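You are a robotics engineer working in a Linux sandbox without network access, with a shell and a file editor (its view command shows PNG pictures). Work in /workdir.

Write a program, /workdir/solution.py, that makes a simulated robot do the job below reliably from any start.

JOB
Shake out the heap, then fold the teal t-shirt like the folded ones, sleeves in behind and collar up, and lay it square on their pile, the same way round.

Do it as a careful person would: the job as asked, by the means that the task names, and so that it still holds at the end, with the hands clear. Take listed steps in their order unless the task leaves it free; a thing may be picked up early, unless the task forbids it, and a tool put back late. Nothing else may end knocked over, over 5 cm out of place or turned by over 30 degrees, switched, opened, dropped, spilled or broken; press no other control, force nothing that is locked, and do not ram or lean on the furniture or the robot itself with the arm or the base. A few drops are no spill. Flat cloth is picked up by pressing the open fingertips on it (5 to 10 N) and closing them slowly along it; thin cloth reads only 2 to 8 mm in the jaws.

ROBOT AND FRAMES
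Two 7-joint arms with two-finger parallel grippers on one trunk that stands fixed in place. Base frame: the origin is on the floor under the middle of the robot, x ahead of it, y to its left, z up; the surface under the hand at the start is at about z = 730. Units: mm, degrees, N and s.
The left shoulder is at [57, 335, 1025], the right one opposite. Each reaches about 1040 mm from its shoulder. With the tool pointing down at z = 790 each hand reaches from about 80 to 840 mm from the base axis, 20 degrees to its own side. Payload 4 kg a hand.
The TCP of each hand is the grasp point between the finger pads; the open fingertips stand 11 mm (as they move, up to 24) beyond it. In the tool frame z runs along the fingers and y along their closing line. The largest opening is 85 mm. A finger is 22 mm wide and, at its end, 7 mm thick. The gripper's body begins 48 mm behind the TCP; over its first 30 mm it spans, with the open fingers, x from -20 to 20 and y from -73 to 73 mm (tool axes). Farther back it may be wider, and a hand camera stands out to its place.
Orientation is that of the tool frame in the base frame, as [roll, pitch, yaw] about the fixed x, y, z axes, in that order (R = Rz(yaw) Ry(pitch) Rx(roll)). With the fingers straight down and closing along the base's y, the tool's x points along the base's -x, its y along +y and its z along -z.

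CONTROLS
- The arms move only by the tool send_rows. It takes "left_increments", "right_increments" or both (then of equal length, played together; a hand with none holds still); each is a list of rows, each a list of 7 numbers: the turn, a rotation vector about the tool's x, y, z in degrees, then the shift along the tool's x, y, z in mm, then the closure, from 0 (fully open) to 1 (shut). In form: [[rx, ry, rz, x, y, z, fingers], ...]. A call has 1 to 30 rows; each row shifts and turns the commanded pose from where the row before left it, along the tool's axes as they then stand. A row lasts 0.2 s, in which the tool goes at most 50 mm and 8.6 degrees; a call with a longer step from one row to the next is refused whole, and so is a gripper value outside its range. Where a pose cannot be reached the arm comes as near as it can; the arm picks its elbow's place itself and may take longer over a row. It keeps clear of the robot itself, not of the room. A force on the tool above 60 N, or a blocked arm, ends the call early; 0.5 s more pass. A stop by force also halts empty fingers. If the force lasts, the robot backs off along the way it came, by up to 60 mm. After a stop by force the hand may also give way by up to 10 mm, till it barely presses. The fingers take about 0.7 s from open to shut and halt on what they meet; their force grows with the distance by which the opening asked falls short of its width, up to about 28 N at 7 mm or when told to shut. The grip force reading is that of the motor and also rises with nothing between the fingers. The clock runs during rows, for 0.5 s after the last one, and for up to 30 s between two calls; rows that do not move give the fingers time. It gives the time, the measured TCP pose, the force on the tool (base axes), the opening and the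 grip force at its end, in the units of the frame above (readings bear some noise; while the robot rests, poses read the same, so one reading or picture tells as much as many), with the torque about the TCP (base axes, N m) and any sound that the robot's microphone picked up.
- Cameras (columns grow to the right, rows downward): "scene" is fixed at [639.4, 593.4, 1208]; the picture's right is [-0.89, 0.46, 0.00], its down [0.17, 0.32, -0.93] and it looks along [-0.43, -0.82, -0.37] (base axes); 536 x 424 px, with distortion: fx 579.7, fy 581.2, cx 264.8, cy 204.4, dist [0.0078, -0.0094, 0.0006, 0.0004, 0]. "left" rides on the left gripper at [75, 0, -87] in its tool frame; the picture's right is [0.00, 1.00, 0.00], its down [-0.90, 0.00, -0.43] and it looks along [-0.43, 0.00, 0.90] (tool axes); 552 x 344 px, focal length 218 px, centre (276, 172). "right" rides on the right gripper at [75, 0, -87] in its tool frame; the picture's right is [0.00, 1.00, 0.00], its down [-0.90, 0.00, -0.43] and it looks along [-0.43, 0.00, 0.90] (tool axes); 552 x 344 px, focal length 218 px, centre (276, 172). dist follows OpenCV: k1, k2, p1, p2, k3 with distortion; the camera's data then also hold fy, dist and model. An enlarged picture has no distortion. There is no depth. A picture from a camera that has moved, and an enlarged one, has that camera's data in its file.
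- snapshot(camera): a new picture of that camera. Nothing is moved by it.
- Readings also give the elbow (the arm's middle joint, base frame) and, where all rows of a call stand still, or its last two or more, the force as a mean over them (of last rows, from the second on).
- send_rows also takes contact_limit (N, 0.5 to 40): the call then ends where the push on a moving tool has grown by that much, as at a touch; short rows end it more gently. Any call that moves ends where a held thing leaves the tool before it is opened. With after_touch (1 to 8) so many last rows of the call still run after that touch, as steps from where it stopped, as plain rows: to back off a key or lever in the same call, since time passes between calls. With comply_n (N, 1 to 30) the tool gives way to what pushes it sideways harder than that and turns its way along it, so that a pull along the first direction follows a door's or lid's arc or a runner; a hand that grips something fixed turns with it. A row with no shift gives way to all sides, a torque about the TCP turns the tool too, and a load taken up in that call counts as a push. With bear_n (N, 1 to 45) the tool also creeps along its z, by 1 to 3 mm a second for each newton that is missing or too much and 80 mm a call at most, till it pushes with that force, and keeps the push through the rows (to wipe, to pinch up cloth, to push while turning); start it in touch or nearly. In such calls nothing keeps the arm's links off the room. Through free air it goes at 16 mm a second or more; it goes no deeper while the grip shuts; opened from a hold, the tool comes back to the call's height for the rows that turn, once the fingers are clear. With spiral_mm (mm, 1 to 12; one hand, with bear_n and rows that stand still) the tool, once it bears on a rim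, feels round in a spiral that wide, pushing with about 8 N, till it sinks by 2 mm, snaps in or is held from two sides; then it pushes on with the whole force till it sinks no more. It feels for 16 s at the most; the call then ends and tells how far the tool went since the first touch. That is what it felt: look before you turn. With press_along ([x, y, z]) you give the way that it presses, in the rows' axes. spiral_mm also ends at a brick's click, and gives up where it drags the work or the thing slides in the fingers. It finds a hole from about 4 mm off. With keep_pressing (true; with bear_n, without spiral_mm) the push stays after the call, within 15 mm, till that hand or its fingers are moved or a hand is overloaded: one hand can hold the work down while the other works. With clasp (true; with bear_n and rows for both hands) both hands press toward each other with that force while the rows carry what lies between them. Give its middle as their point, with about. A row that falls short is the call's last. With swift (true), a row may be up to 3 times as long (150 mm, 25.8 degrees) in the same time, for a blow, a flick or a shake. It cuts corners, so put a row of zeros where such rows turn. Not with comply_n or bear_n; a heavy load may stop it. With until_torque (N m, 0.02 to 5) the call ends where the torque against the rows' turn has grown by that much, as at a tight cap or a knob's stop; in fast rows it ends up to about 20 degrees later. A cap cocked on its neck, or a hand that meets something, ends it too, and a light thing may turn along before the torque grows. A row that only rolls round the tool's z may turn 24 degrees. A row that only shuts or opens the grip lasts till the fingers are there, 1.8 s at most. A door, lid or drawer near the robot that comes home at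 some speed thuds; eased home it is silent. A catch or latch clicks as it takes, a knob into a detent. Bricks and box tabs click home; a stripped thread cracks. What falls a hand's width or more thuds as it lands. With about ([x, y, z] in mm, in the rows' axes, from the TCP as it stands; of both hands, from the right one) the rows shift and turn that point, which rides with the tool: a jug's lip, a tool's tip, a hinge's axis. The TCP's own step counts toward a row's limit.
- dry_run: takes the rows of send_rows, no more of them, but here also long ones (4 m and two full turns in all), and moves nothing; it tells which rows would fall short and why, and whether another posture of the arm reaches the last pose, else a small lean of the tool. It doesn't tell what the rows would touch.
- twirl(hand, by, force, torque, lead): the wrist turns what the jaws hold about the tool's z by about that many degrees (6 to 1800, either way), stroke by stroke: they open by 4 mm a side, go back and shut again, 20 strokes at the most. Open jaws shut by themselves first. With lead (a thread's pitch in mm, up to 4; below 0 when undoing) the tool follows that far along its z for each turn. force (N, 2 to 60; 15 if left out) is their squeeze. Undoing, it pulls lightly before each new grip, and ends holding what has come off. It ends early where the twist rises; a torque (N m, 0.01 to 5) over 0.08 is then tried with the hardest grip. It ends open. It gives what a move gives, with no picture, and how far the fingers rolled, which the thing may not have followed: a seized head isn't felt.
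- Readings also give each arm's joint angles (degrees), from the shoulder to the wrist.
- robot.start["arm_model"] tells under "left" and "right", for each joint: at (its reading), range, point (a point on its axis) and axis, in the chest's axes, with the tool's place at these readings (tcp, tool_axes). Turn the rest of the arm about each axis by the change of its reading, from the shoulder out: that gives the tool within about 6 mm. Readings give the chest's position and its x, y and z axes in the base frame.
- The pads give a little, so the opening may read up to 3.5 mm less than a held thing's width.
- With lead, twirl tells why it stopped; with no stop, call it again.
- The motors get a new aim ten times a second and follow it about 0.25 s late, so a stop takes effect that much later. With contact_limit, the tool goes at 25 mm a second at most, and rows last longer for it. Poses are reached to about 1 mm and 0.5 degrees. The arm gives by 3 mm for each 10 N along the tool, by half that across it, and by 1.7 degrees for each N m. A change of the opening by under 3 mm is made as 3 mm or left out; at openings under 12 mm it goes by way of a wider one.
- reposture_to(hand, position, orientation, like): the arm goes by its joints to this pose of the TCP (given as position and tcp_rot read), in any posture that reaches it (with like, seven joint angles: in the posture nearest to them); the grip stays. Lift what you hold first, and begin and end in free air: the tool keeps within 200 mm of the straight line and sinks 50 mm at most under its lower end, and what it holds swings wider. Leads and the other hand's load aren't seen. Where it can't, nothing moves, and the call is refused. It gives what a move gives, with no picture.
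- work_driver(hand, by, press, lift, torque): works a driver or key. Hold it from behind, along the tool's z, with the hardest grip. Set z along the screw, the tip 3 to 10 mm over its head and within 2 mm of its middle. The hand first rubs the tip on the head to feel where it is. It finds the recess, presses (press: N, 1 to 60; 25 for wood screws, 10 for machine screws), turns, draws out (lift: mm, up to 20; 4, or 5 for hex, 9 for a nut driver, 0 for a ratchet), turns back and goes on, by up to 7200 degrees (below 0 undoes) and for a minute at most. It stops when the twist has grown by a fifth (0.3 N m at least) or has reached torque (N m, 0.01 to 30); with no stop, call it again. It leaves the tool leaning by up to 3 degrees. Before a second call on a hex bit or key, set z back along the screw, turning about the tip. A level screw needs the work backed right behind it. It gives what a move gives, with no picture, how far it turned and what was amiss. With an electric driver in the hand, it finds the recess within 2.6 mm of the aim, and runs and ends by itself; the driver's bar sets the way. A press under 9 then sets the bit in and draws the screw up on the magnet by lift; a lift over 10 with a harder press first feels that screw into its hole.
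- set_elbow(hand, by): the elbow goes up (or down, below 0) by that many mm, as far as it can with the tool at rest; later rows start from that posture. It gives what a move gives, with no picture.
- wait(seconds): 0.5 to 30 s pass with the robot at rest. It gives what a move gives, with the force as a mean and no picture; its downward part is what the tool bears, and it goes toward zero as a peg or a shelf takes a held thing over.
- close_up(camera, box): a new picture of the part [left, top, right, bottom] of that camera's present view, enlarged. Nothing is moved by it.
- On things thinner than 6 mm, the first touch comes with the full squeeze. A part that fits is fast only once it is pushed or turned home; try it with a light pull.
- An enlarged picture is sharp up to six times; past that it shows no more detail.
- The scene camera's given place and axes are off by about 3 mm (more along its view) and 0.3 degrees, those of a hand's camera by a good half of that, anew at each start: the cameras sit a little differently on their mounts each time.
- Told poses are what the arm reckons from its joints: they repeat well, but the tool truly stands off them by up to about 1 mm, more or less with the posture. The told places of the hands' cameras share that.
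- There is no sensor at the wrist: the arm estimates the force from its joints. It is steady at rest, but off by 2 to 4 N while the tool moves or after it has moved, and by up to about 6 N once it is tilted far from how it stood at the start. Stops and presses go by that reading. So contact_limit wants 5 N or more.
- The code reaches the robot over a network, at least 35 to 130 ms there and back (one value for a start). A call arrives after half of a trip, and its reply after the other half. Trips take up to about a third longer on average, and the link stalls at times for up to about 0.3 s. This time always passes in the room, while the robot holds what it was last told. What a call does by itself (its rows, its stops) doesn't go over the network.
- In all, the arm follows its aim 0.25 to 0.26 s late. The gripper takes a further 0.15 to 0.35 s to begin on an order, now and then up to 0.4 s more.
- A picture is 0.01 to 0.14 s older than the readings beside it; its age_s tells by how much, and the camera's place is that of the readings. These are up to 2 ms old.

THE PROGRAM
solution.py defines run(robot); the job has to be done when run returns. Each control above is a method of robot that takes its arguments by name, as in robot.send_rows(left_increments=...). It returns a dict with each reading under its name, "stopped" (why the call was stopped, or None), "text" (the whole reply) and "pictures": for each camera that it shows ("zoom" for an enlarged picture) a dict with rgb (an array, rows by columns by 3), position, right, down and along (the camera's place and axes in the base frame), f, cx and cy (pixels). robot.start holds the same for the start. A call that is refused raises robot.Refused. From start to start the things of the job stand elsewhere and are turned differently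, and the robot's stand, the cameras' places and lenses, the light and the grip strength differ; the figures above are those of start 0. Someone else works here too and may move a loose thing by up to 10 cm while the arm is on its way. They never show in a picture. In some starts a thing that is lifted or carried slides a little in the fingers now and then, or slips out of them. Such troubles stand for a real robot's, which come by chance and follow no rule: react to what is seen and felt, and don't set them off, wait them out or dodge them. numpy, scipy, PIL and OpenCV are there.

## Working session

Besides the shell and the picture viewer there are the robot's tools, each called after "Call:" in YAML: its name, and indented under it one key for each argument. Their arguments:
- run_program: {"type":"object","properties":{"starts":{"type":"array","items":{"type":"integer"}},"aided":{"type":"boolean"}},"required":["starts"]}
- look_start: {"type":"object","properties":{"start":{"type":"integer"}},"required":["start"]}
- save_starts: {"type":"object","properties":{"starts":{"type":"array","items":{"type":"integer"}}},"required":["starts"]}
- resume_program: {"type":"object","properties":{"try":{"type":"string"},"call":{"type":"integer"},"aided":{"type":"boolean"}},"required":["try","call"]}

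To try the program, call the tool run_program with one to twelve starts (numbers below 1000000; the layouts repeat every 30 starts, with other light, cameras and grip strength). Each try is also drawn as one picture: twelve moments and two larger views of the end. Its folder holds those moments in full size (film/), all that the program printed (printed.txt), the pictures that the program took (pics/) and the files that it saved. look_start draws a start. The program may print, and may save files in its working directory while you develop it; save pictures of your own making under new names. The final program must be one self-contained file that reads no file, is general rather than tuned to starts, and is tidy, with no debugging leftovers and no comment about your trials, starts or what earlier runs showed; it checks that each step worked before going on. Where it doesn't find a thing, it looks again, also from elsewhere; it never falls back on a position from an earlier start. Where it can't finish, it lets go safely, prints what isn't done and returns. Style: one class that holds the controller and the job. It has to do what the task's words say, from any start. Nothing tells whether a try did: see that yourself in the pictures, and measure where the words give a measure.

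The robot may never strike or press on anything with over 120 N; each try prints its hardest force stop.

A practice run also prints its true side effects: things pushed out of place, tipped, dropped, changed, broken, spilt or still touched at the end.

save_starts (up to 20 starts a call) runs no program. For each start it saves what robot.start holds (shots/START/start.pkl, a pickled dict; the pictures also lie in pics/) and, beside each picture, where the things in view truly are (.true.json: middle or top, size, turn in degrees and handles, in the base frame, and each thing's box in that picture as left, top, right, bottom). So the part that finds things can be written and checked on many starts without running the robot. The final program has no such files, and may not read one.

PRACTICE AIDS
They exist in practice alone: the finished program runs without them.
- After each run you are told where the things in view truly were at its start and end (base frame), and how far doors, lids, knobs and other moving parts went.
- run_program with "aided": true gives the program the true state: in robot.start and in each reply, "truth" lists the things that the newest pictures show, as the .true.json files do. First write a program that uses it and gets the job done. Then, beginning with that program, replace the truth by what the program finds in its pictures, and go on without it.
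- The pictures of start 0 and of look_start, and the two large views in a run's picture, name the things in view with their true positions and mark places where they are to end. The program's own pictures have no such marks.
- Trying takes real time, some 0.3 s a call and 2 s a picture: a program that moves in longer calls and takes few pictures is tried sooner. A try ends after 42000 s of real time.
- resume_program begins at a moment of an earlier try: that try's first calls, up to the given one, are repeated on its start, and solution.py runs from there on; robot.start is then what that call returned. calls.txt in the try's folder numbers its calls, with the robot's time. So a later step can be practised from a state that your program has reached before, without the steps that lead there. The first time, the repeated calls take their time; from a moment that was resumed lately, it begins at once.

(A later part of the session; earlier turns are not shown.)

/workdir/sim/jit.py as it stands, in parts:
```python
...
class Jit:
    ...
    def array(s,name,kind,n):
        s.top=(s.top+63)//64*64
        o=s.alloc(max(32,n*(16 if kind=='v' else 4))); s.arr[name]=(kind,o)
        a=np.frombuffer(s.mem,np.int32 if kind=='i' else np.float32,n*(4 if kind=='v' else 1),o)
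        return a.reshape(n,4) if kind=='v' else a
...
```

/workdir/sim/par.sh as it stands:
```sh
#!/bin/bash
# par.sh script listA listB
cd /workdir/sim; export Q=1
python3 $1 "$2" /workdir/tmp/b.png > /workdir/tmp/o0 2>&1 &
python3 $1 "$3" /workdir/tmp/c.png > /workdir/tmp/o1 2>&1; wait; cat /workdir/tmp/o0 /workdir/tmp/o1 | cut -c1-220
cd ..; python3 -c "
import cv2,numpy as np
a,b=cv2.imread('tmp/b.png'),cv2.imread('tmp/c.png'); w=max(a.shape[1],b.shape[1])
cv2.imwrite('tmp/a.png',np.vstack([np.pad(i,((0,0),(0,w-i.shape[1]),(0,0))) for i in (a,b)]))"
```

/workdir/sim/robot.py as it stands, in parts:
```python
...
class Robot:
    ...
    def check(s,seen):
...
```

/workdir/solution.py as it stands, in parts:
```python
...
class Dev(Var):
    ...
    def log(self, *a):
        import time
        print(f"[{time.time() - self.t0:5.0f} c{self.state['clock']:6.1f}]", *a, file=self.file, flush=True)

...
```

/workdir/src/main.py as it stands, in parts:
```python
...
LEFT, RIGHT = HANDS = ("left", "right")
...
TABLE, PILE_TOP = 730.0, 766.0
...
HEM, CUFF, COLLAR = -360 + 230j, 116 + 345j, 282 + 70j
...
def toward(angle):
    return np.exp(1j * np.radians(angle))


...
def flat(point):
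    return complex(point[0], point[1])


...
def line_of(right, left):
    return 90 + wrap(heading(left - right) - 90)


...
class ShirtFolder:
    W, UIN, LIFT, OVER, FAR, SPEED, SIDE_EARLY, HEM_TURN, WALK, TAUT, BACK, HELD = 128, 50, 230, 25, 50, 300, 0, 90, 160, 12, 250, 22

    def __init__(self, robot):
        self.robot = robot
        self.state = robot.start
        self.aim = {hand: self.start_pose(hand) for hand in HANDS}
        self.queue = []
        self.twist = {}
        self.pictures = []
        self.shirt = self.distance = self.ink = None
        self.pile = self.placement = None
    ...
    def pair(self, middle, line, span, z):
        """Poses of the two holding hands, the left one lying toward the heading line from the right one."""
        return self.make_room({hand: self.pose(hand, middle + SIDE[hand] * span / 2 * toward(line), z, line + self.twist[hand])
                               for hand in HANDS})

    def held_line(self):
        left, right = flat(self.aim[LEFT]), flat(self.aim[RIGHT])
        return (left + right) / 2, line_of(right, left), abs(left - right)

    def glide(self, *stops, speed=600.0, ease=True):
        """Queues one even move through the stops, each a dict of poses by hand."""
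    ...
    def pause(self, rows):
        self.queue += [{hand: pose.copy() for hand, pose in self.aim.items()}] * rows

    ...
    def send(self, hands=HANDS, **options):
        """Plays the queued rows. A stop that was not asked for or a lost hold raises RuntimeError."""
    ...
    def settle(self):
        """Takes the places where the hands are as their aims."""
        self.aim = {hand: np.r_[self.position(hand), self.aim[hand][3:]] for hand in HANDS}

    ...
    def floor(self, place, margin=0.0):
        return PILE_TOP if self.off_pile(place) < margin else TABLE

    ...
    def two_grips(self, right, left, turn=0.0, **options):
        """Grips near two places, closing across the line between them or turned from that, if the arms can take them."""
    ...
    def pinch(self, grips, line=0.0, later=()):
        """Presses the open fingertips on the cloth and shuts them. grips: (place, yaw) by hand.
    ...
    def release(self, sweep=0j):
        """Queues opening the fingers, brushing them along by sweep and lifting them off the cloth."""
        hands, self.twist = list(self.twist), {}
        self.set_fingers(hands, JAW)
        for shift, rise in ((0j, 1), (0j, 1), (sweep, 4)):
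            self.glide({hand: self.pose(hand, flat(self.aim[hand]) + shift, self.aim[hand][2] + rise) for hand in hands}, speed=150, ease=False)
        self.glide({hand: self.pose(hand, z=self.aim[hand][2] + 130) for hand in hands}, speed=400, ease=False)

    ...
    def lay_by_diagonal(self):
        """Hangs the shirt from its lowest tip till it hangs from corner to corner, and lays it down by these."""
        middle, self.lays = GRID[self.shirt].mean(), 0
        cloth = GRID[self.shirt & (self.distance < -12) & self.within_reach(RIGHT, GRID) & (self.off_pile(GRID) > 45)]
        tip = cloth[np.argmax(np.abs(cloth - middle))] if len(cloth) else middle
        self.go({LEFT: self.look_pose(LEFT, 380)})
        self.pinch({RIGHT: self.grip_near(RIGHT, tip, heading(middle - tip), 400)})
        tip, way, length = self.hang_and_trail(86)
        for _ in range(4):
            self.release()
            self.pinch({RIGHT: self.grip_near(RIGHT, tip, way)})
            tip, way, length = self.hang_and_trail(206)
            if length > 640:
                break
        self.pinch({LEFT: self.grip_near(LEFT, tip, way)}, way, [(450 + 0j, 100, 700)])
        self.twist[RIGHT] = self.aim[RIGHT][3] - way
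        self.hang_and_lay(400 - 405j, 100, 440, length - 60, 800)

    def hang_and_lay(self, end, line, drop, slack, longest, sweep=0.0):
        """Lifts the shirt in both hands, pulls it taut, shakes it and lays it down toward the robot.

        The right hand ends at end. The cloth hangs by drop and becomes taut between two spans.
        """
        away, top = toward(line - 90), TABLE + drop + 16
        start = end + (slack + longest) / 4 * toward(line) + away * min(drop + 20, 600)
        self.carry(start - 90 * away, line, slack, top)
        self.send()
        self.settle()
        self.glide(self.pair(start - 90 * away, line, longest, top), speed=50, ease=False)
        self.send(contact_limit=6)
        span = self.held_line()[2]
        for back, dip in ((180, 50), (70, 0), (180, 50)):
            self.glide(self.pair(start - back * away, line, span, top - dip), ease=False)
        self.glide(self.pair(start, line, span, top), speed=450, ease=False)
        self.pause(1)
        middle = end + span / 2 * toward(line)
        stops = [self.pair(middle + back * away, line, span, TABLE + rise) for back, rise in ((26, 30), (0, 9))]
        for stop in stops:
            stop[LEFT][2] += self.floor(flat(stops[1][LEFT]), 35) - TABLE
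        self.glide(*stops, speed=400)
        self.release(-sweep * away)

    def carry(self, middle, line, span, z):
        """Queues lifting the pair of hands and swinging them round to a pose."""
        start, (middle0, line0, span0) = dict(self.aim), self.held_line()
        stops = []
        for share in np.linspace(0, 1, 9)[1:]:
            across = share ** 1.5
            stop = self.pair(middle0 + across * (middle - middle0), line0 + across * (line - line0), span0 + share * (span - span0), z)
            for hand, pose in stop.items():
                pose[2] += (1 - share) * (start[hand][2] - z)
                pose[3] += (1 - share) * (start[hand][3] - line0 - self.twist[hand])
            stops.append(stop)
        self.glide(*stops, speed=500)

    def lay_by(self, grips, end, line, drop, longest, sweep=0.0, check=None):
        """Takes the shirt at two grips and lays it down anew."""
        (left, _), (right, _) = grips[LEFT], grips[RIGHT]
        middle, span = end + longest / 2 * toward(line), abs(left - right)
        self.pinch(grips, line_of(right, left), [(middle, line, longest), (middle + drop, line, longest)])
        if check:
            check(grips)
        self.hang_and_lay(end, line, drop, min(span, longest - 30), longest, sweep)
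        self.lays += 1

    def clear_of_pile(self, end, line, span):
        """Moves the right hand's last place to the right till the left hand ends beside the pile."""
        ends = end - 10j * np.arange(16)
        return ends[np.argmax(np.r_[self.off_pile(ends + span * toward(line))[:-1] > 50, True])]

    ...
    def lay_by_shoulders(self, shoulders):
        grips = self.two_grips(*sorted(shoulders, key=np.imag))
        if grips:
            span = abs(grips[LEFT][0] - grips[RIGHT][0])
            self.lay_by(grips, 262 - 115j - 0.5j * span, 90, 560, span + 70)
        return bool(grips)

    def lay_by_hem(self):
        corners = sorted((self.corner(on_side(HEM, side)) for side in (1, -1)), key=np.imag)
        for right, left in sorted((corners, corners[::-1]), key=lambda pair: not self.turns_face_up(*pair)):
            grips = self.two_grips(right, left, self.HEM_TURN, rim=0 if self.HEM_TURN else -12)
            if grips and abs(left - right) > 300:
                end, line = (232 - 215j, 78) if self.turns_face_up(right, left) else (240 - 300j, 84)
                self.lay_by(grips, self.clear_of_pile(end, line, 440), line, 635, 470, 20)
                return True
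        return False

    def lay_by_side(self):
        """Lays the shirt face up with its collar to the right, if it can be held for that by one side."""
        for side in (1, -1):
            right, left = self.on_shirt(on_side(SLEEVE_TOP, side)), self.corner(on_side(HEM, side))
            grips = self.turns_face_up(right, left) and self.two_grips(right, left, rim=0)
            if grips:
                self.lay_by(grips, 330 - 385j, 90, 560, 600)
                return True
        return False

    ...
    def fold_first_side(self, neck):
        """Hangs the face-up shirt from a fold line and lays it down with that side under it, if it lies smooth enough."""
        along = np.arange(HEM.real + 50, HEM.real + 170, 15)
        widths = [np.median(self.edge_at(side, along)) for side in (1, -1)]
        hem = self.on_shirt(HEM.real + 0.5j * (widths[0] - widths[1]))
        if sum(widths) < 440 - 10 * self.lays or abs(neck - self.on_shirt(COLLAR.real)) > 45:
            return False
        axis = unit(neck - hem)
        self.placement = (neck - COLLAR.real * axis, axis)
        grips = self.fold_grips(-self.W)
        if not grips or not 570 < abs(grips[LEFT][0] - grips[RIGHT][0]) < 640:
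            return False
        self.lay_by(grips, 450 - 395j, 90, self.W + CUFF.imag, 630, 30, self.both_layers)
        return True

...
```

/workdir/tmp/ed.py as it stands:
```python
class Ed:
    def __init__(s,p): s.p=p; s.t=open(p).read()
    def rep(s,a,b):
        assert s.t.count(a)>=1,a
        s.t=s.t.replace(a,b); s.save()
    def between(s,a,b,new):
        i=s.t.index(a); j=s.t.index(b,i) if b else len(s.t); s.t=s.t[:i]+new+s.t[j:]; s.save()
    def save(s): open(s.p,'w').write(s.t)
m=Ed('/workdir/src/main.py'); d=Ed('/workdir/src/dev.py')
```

View /workdir/tmp/a.png

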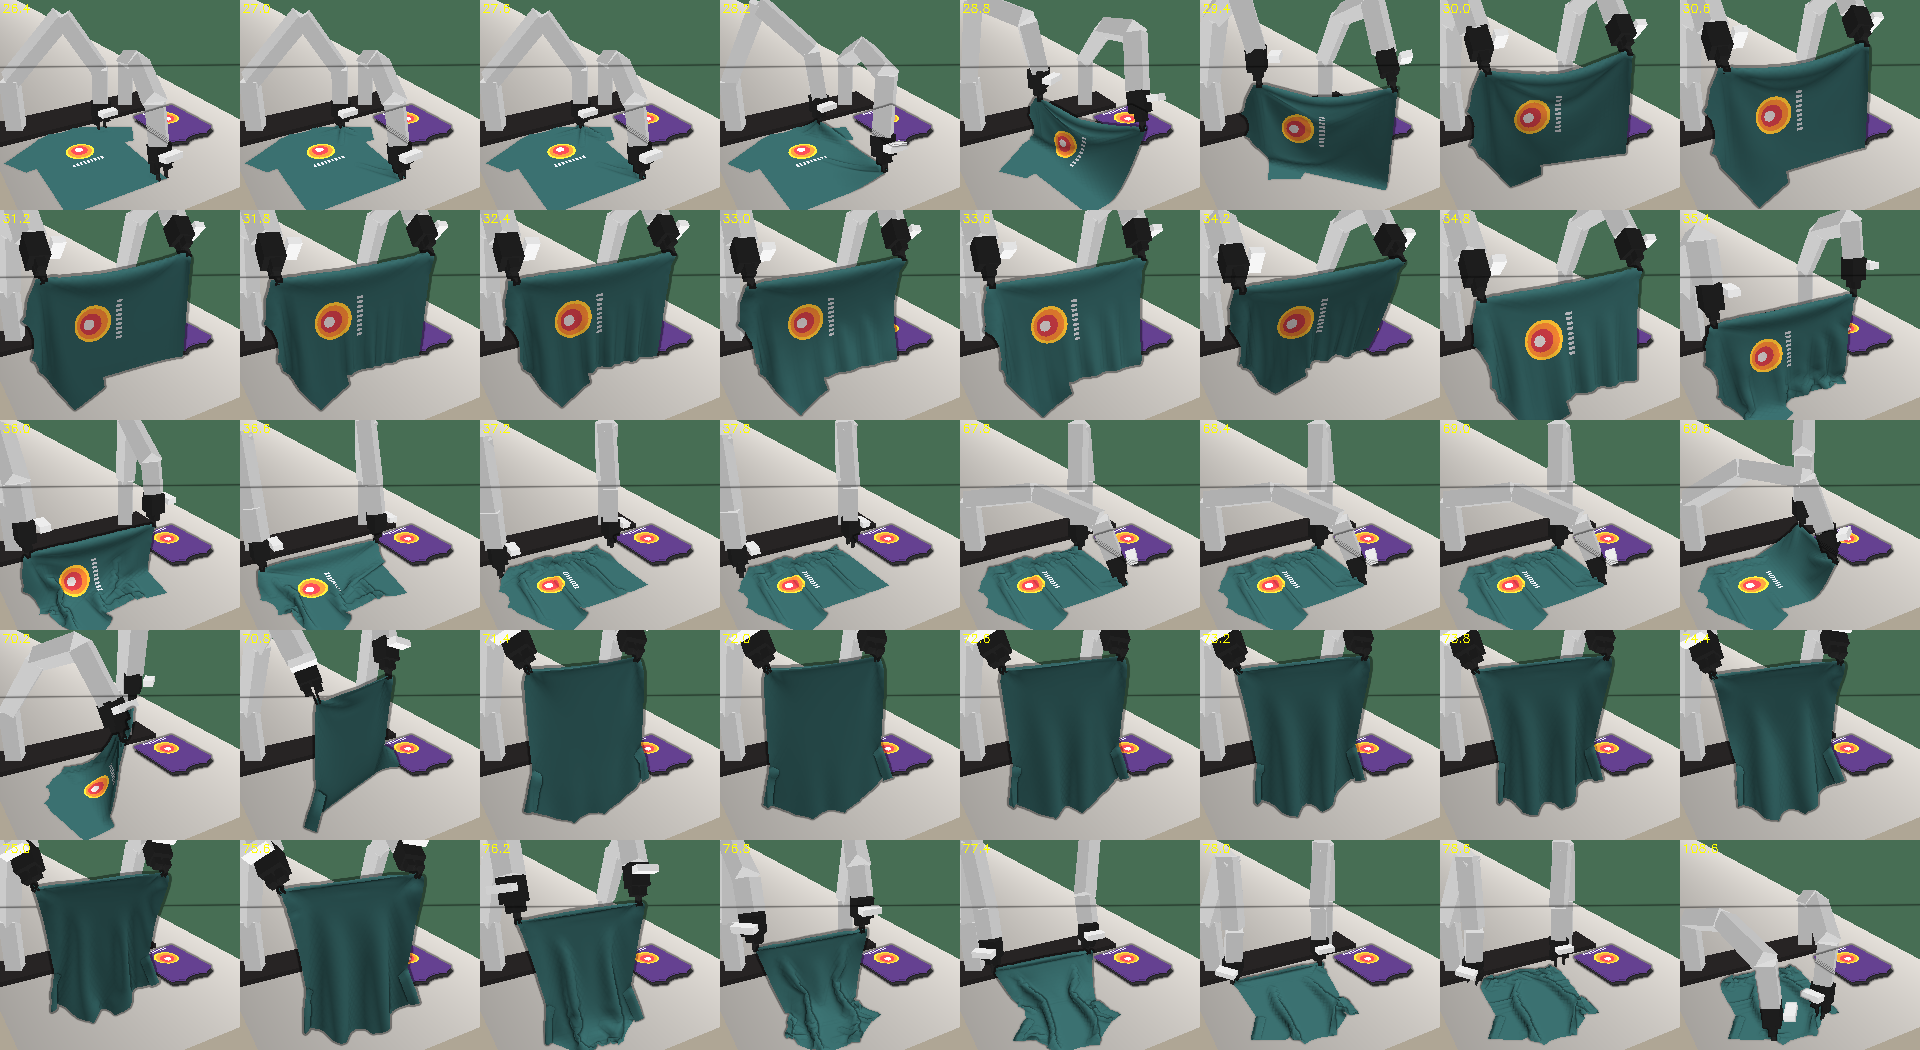

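```bash
cd /workdir; python3 - <<'E'
import re,glob,numpy as np
for d in sorted(glob.glob('runs/008_*')):
    L=open(d+'/log.txt',errors='ignore').read().split('\n'); ctx=''
    def span(l):
        P=[np.array(eval(p)) for p in re.findall(r'\| [lr] ([-\d,]+) ',l)]; F=re.findall(r' F([-\d,]+)',l)
        return int(np.linalg.norm((P[0]-P[1])[:2])),F
    for i,l in enumerate(L):
        m=re.search(r'>> (lay_by_\w+)',l)
        if m: ctx=m[1]
        if 'bear_n' in l: last=l
        if 'contact_limit' in l and 'sent' in l and 'corners' in ctx:
            a=[x for x in L[:i] if '>> hang_and_lay' in x][-1]
            print(d[-4:],a[31:],'pinch',span(last)[0],'lifted',span(L[i-1]),'stop',span(l),L[i+1][20:70] if '!!' in L[i+1] else '')
E
sed -n 1,60p sim/cloth.py | grep -n "def __init__\|stretch\|ks\|bend" | head
```

```text
rt11  ((260-260j), 80, 645, 400, 510) pinch 394 lifted (407, ['-0,-2,2', '-2,1,2']) stop (513, ['0,-4,-1', '0,1,3']) 
rt11  ((320-408j), 90, 480, 605, 710) pinch 590 lifted (603, ['-1,-2,-1', '-3,1,2']) stop (648, ['-0,-6,1', '0,3,1'])  !! stopped in row 4 (left hand): the force on the
rt14  ((320-408j), 90, 480, 614, 710) pinch 614 lifted (616, ['-0,1,-0', '-1,2,-2']) stop (707, ['-1,-2,-1', '-0,6,-2']) 
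rt14  ((335-408j), 101, 645, 447, 510) pinch 439 lifted (452, ['-1,2,-1', '-2,2,-2']) stop (513, ['-0,0,-0', '-2,4,-0']) 
rt16  ((320-408j), 90, 480, 639, 710) pinch 639 lifted (639, ['0,-1,-1', '1,2,-0']) stop (705, ['0,-3,-1', '2,4,1']) 
rt16  ((335-408j), 101, 645, 450, 510) pinch 461 lifted (457, ['1,-0,0', '2,2,0']) stop (514, ['2,-1,-1', '0,4,-0']) 
rt25  ((335-408j), 101, 645, 450, 510) pinch 463 lifted (452, ['-3,1,-2', '-3,-1,1']) stop (514, ['-2,-1,-0', '-3,0,-1']) 
art4  ((320-408j), 90, 480, 558, 710) pinch 557 lifted (556, ['-1,2,-1', '1,-0,-1']) stop (667, ['-0,-0,-1', '-1,2,-1'])  !! stopped in row 7 (left hand): the force on the
art4  ((335-408j), 101, 645, 450, 510) pinch 445 lifted (452, ['-3,1,-2', '1,2,-0']) stop (494, ['-2,0,-0', '-0,3,1'])  !! stopped in row 4 (left hand): the force on the
```

```bash
cd /workdir; python3 - <<'E'
exec(open('/workdir/tmp/ed.py').read())
m.between('    def hang_and_lay(','    def carry(','''    def hang_and_lay(self, end, line, drop, span, longest=None, sweep=0.0):
        """Lifts the shirt in both hands, shakes it and lays it down toward the robot, the right hand ending at end.

        The cloth hangs by drop. With longest the hands feel for the span, up to that, at which it is taut.
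        """
        away, top = toward(line - 90), TABLE + drop + 16
        start = end + (longest or span) / 2 * toward(line) + away * min(drop + 20, 600)
        self.carry(start - 90 * away, line, span, top)
        if longest:
            self.send()
            self.settle()
            self.glide(self.pair(start - 90 * away, line, longest, top), speed=50, ease=False)
            self.send(contact_limit=6)
            span = self.held_line()[2] - self.EASE
        for back, dip in ((180, 50), (70, 0), (180, 50))[:self.SHAKES]:
            self.glide(self.pair(start - back * away, line, span, top - dip), ease=False)
        self.glide(self.pair(start, line, span, top), speed=450, ease=False)
        self.pause(self.REST)
        middle = end + span / 2 * toward(line)
        stops = [self.pair(middle + back * away, line, span + self.LATE, TABLE + rise) for back, rise in ((26, 30), (0, 9))]
        for stop in stops:
            stop[LEFT][2] += self.floor(flat(stops[1][LEFT]), 35) - TABLE
        self.glide(*stops, speed=400)
        self.release(-sweep * away)

''')
m.between('    def lay_by(self','    def clear_of_pile','''    def lay_by(self, grips, end, line, drop, span, sweep=0.0, check=None):
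        """Takes the shirt at two grips and lays it down anew."""
        middle = end + span / 2 * toward(line)
        self.pinch(grips, line_of(grips[RIGHT][0], grips[LEFT][0]), [(middle, line, span), (middle + drop, line, span)])
        if check:
            check(grips)
        self.hang_and_lay(end, line, drop, np.clip(span, *(self.held_line()[2] + np.array([-40, 70]))) + self.EARLY, sweep=sweep)
        self.lays += 1

''')
m.rep("self.lay_by(grips, 262 - 115j - 0.5j * span, 90, 560, span + 70)","self.lay_by(grips, 262 - 115j - 0.5j * span, 90, 560, span + 15)")
m.rep("line, 635, 470, 20)","line, 635, 400 if self.HEM_TURN else 442, 20)")
m.rep("self.lay_by(grips, 330 - 385j, 90, 560, 600)","self.lay_by(grips, 330 - 385j, 90, 560, 540)")
m.rep("self.W + CUFF.imag, 630, 30,","self.W + CUFF.imag, 590, 30,")
m.rep("= 128, 50, 230, 25, 50, 300, 0, 90, 160, 12, 250, 22\n","= 128, 50, 230, 25, 50, 300, 0, 90, 160, 12, 250, 22\n    EASE, SHAKES, REST, LATE, EARLY = 20, 3, 1, 12, 0\n")
E
SHOW="(0,)" sim/par.sh uu.py "[(0,0,1,dict(HEM_TURN=t,EARLY=e,LATE=l),dict(lay=(490,-115,180,False))) for t in (90,) for e,l in ((-15,0),(-15,25),(0,0),(0,15),(12,0))]" "[(1,0,1,dict(HEM_TURN=t,EARLY=e,LATE=l),dict(lay=(490,-115,180,False))) for t in (0,) for e,l in ((-15,0),(-15,25),(0,0),(0,15),(12,0))]"
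```

```text
  X the right hand is empty
  X the right hand is empty
  X the right hand is empty
  X the right hand is empty
  X the right hand is empty
```

View /workdir/tmp/a.png

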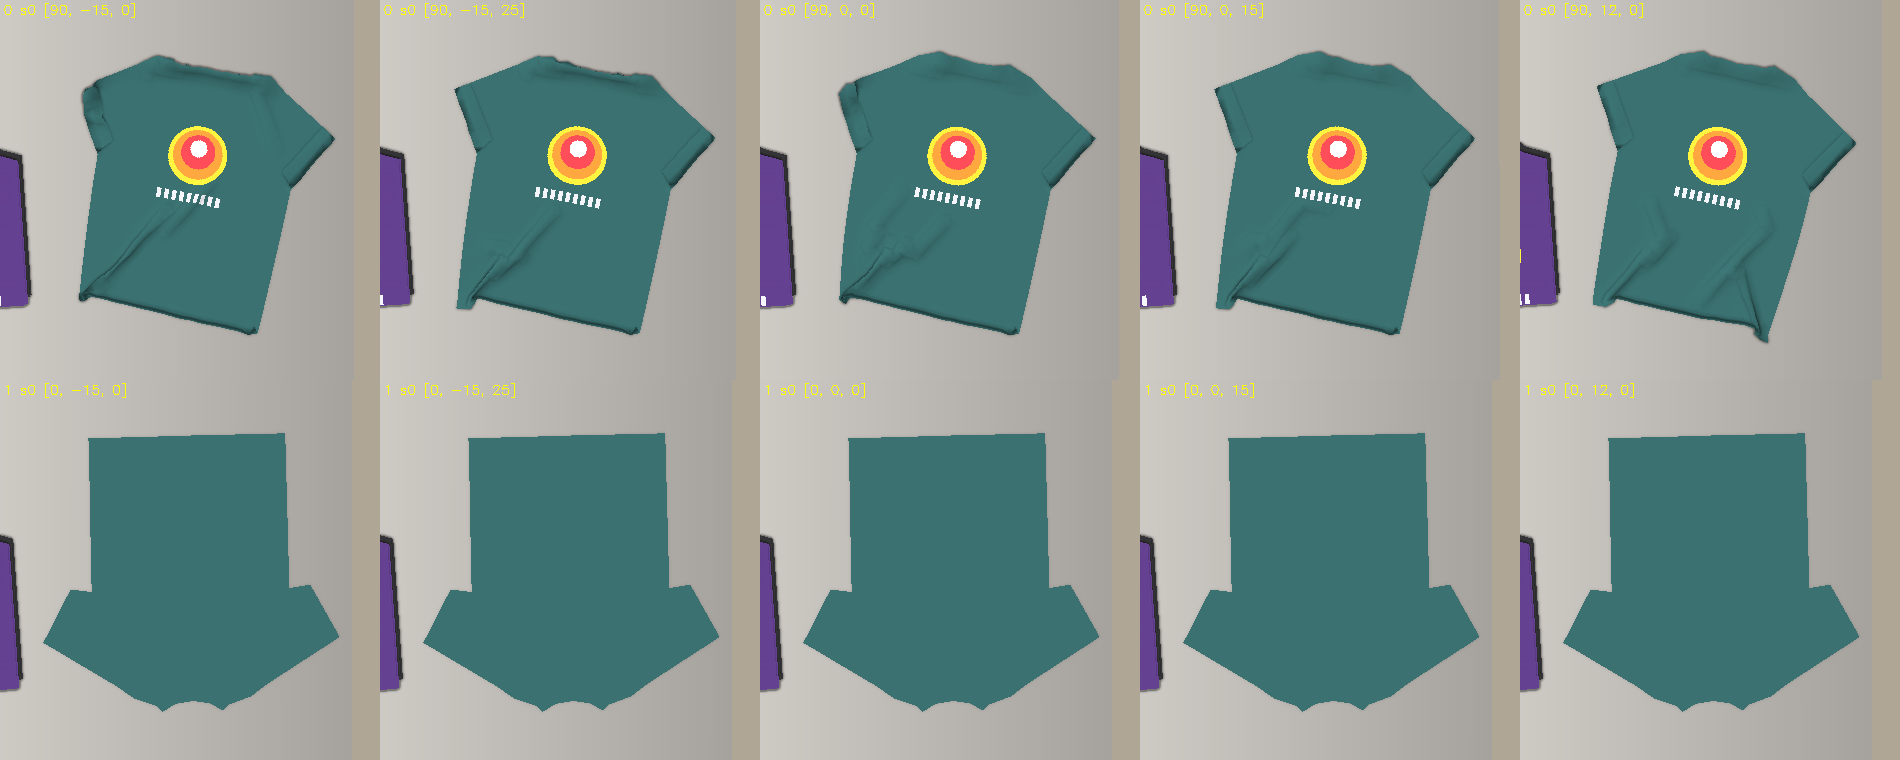

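```bash
cd /workdir; python3 - <<'E'
exec(open('/workdir/tmp/ed.py').read())
m.rep("away * min(drop + 20, 600)","away * (drop + 25)")
m.rep("grips = self.two_grips(right, left, self.HEM_TURN, rim=0 if self.HEM_TURN else -12)","grips = self.two_grips(right, left, 90, rim=0)")
m.rep("400 if self.HEM_TURN else 442","400")
m.rep("self.hang_and_lay(400 - 405j, 100, 440, length - 60, 800)","self.hang_and_lay(400 - 405j, 100, 440, length - 60, 800)")
m.rep("EASE, SHAKES, REST, LATE, EARLY = 20, 3, 1, 12, 0","EASE, SHAKES, REST, LATE, EARLY = 10, 3, 1, 10, -4")
m.rep("line, 635, 400","line, 630, 400")
E
sim/par.sh uu.py "[(0,0,5,{},dict(lay=(490,-115,180,False)))]" "[(1,0,5,dict(SIDE_EARLY=1),dict(lay=(440,-115,180,True)))]"; grep -h "second:\|strip:\|pile:\|>> lay\|>> fold" tmp/sim/[01]/log.txt | cut -c1-150
```

```text
   strip x -315..318 R [-148, -139, -138, -134, -134, -139, -140, -142] L [121, 118, 118, 119, 117, 119, 119, 124] z [750.0, 758.0]
   final x -182..177 R [-121, -124, -137, -148, -159, -167, -159, -141] L [125, 135, 151, 159, 163, 164, 158, 151] z [797.0, 815.0] {}
     right REPOSTURE refused [459. -81. 887.] [  59.   74.    8. -213.    0. -126.  -59.]
     right SHORT 30 6 at [452. -93. 945.] q [ -71.  -98.  -85.  145.   23.  -50. -125.]
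     right upper TABLE [  55. -332. 1025.] [-94. -30. 772.]
     right upper TABLE [  55. -332. 1025.] [-94. -30. 772.]
     right SHORT 5 1 at [459. -80. 866.] q [ -67. -126.  -90.  145.   18.  -55. -151.]
  X the left hand is empty
[    1 c  11.9] >> lay_by_side 
[    1 c  11.9] >> lay_by_hem 
[    5 c  50.8] >> fold_first_side ((869-162j),)
[    9 c  89.7] >> fold_second_side 
[    9 c  89.7] second: width 132 stray 28 neck -10 True
[   12 c 124.5] >> lay_on_pile 
[   12 c 124.5] strip: widths [128. 128.] slants [-0. -0.] strays [ 4. 26.] crease -82
[    1 c  11.9] >> lay_by_side 
[    5 c  51.0] >> lay_by_hem 
[    9 c  90.5] >> lay_by_side 
[   13 c 129.6] >> lay_by_shoulders (array([317-399j, 706-375j]),)
[   17 c 168.6] >> lay_by_side 
```

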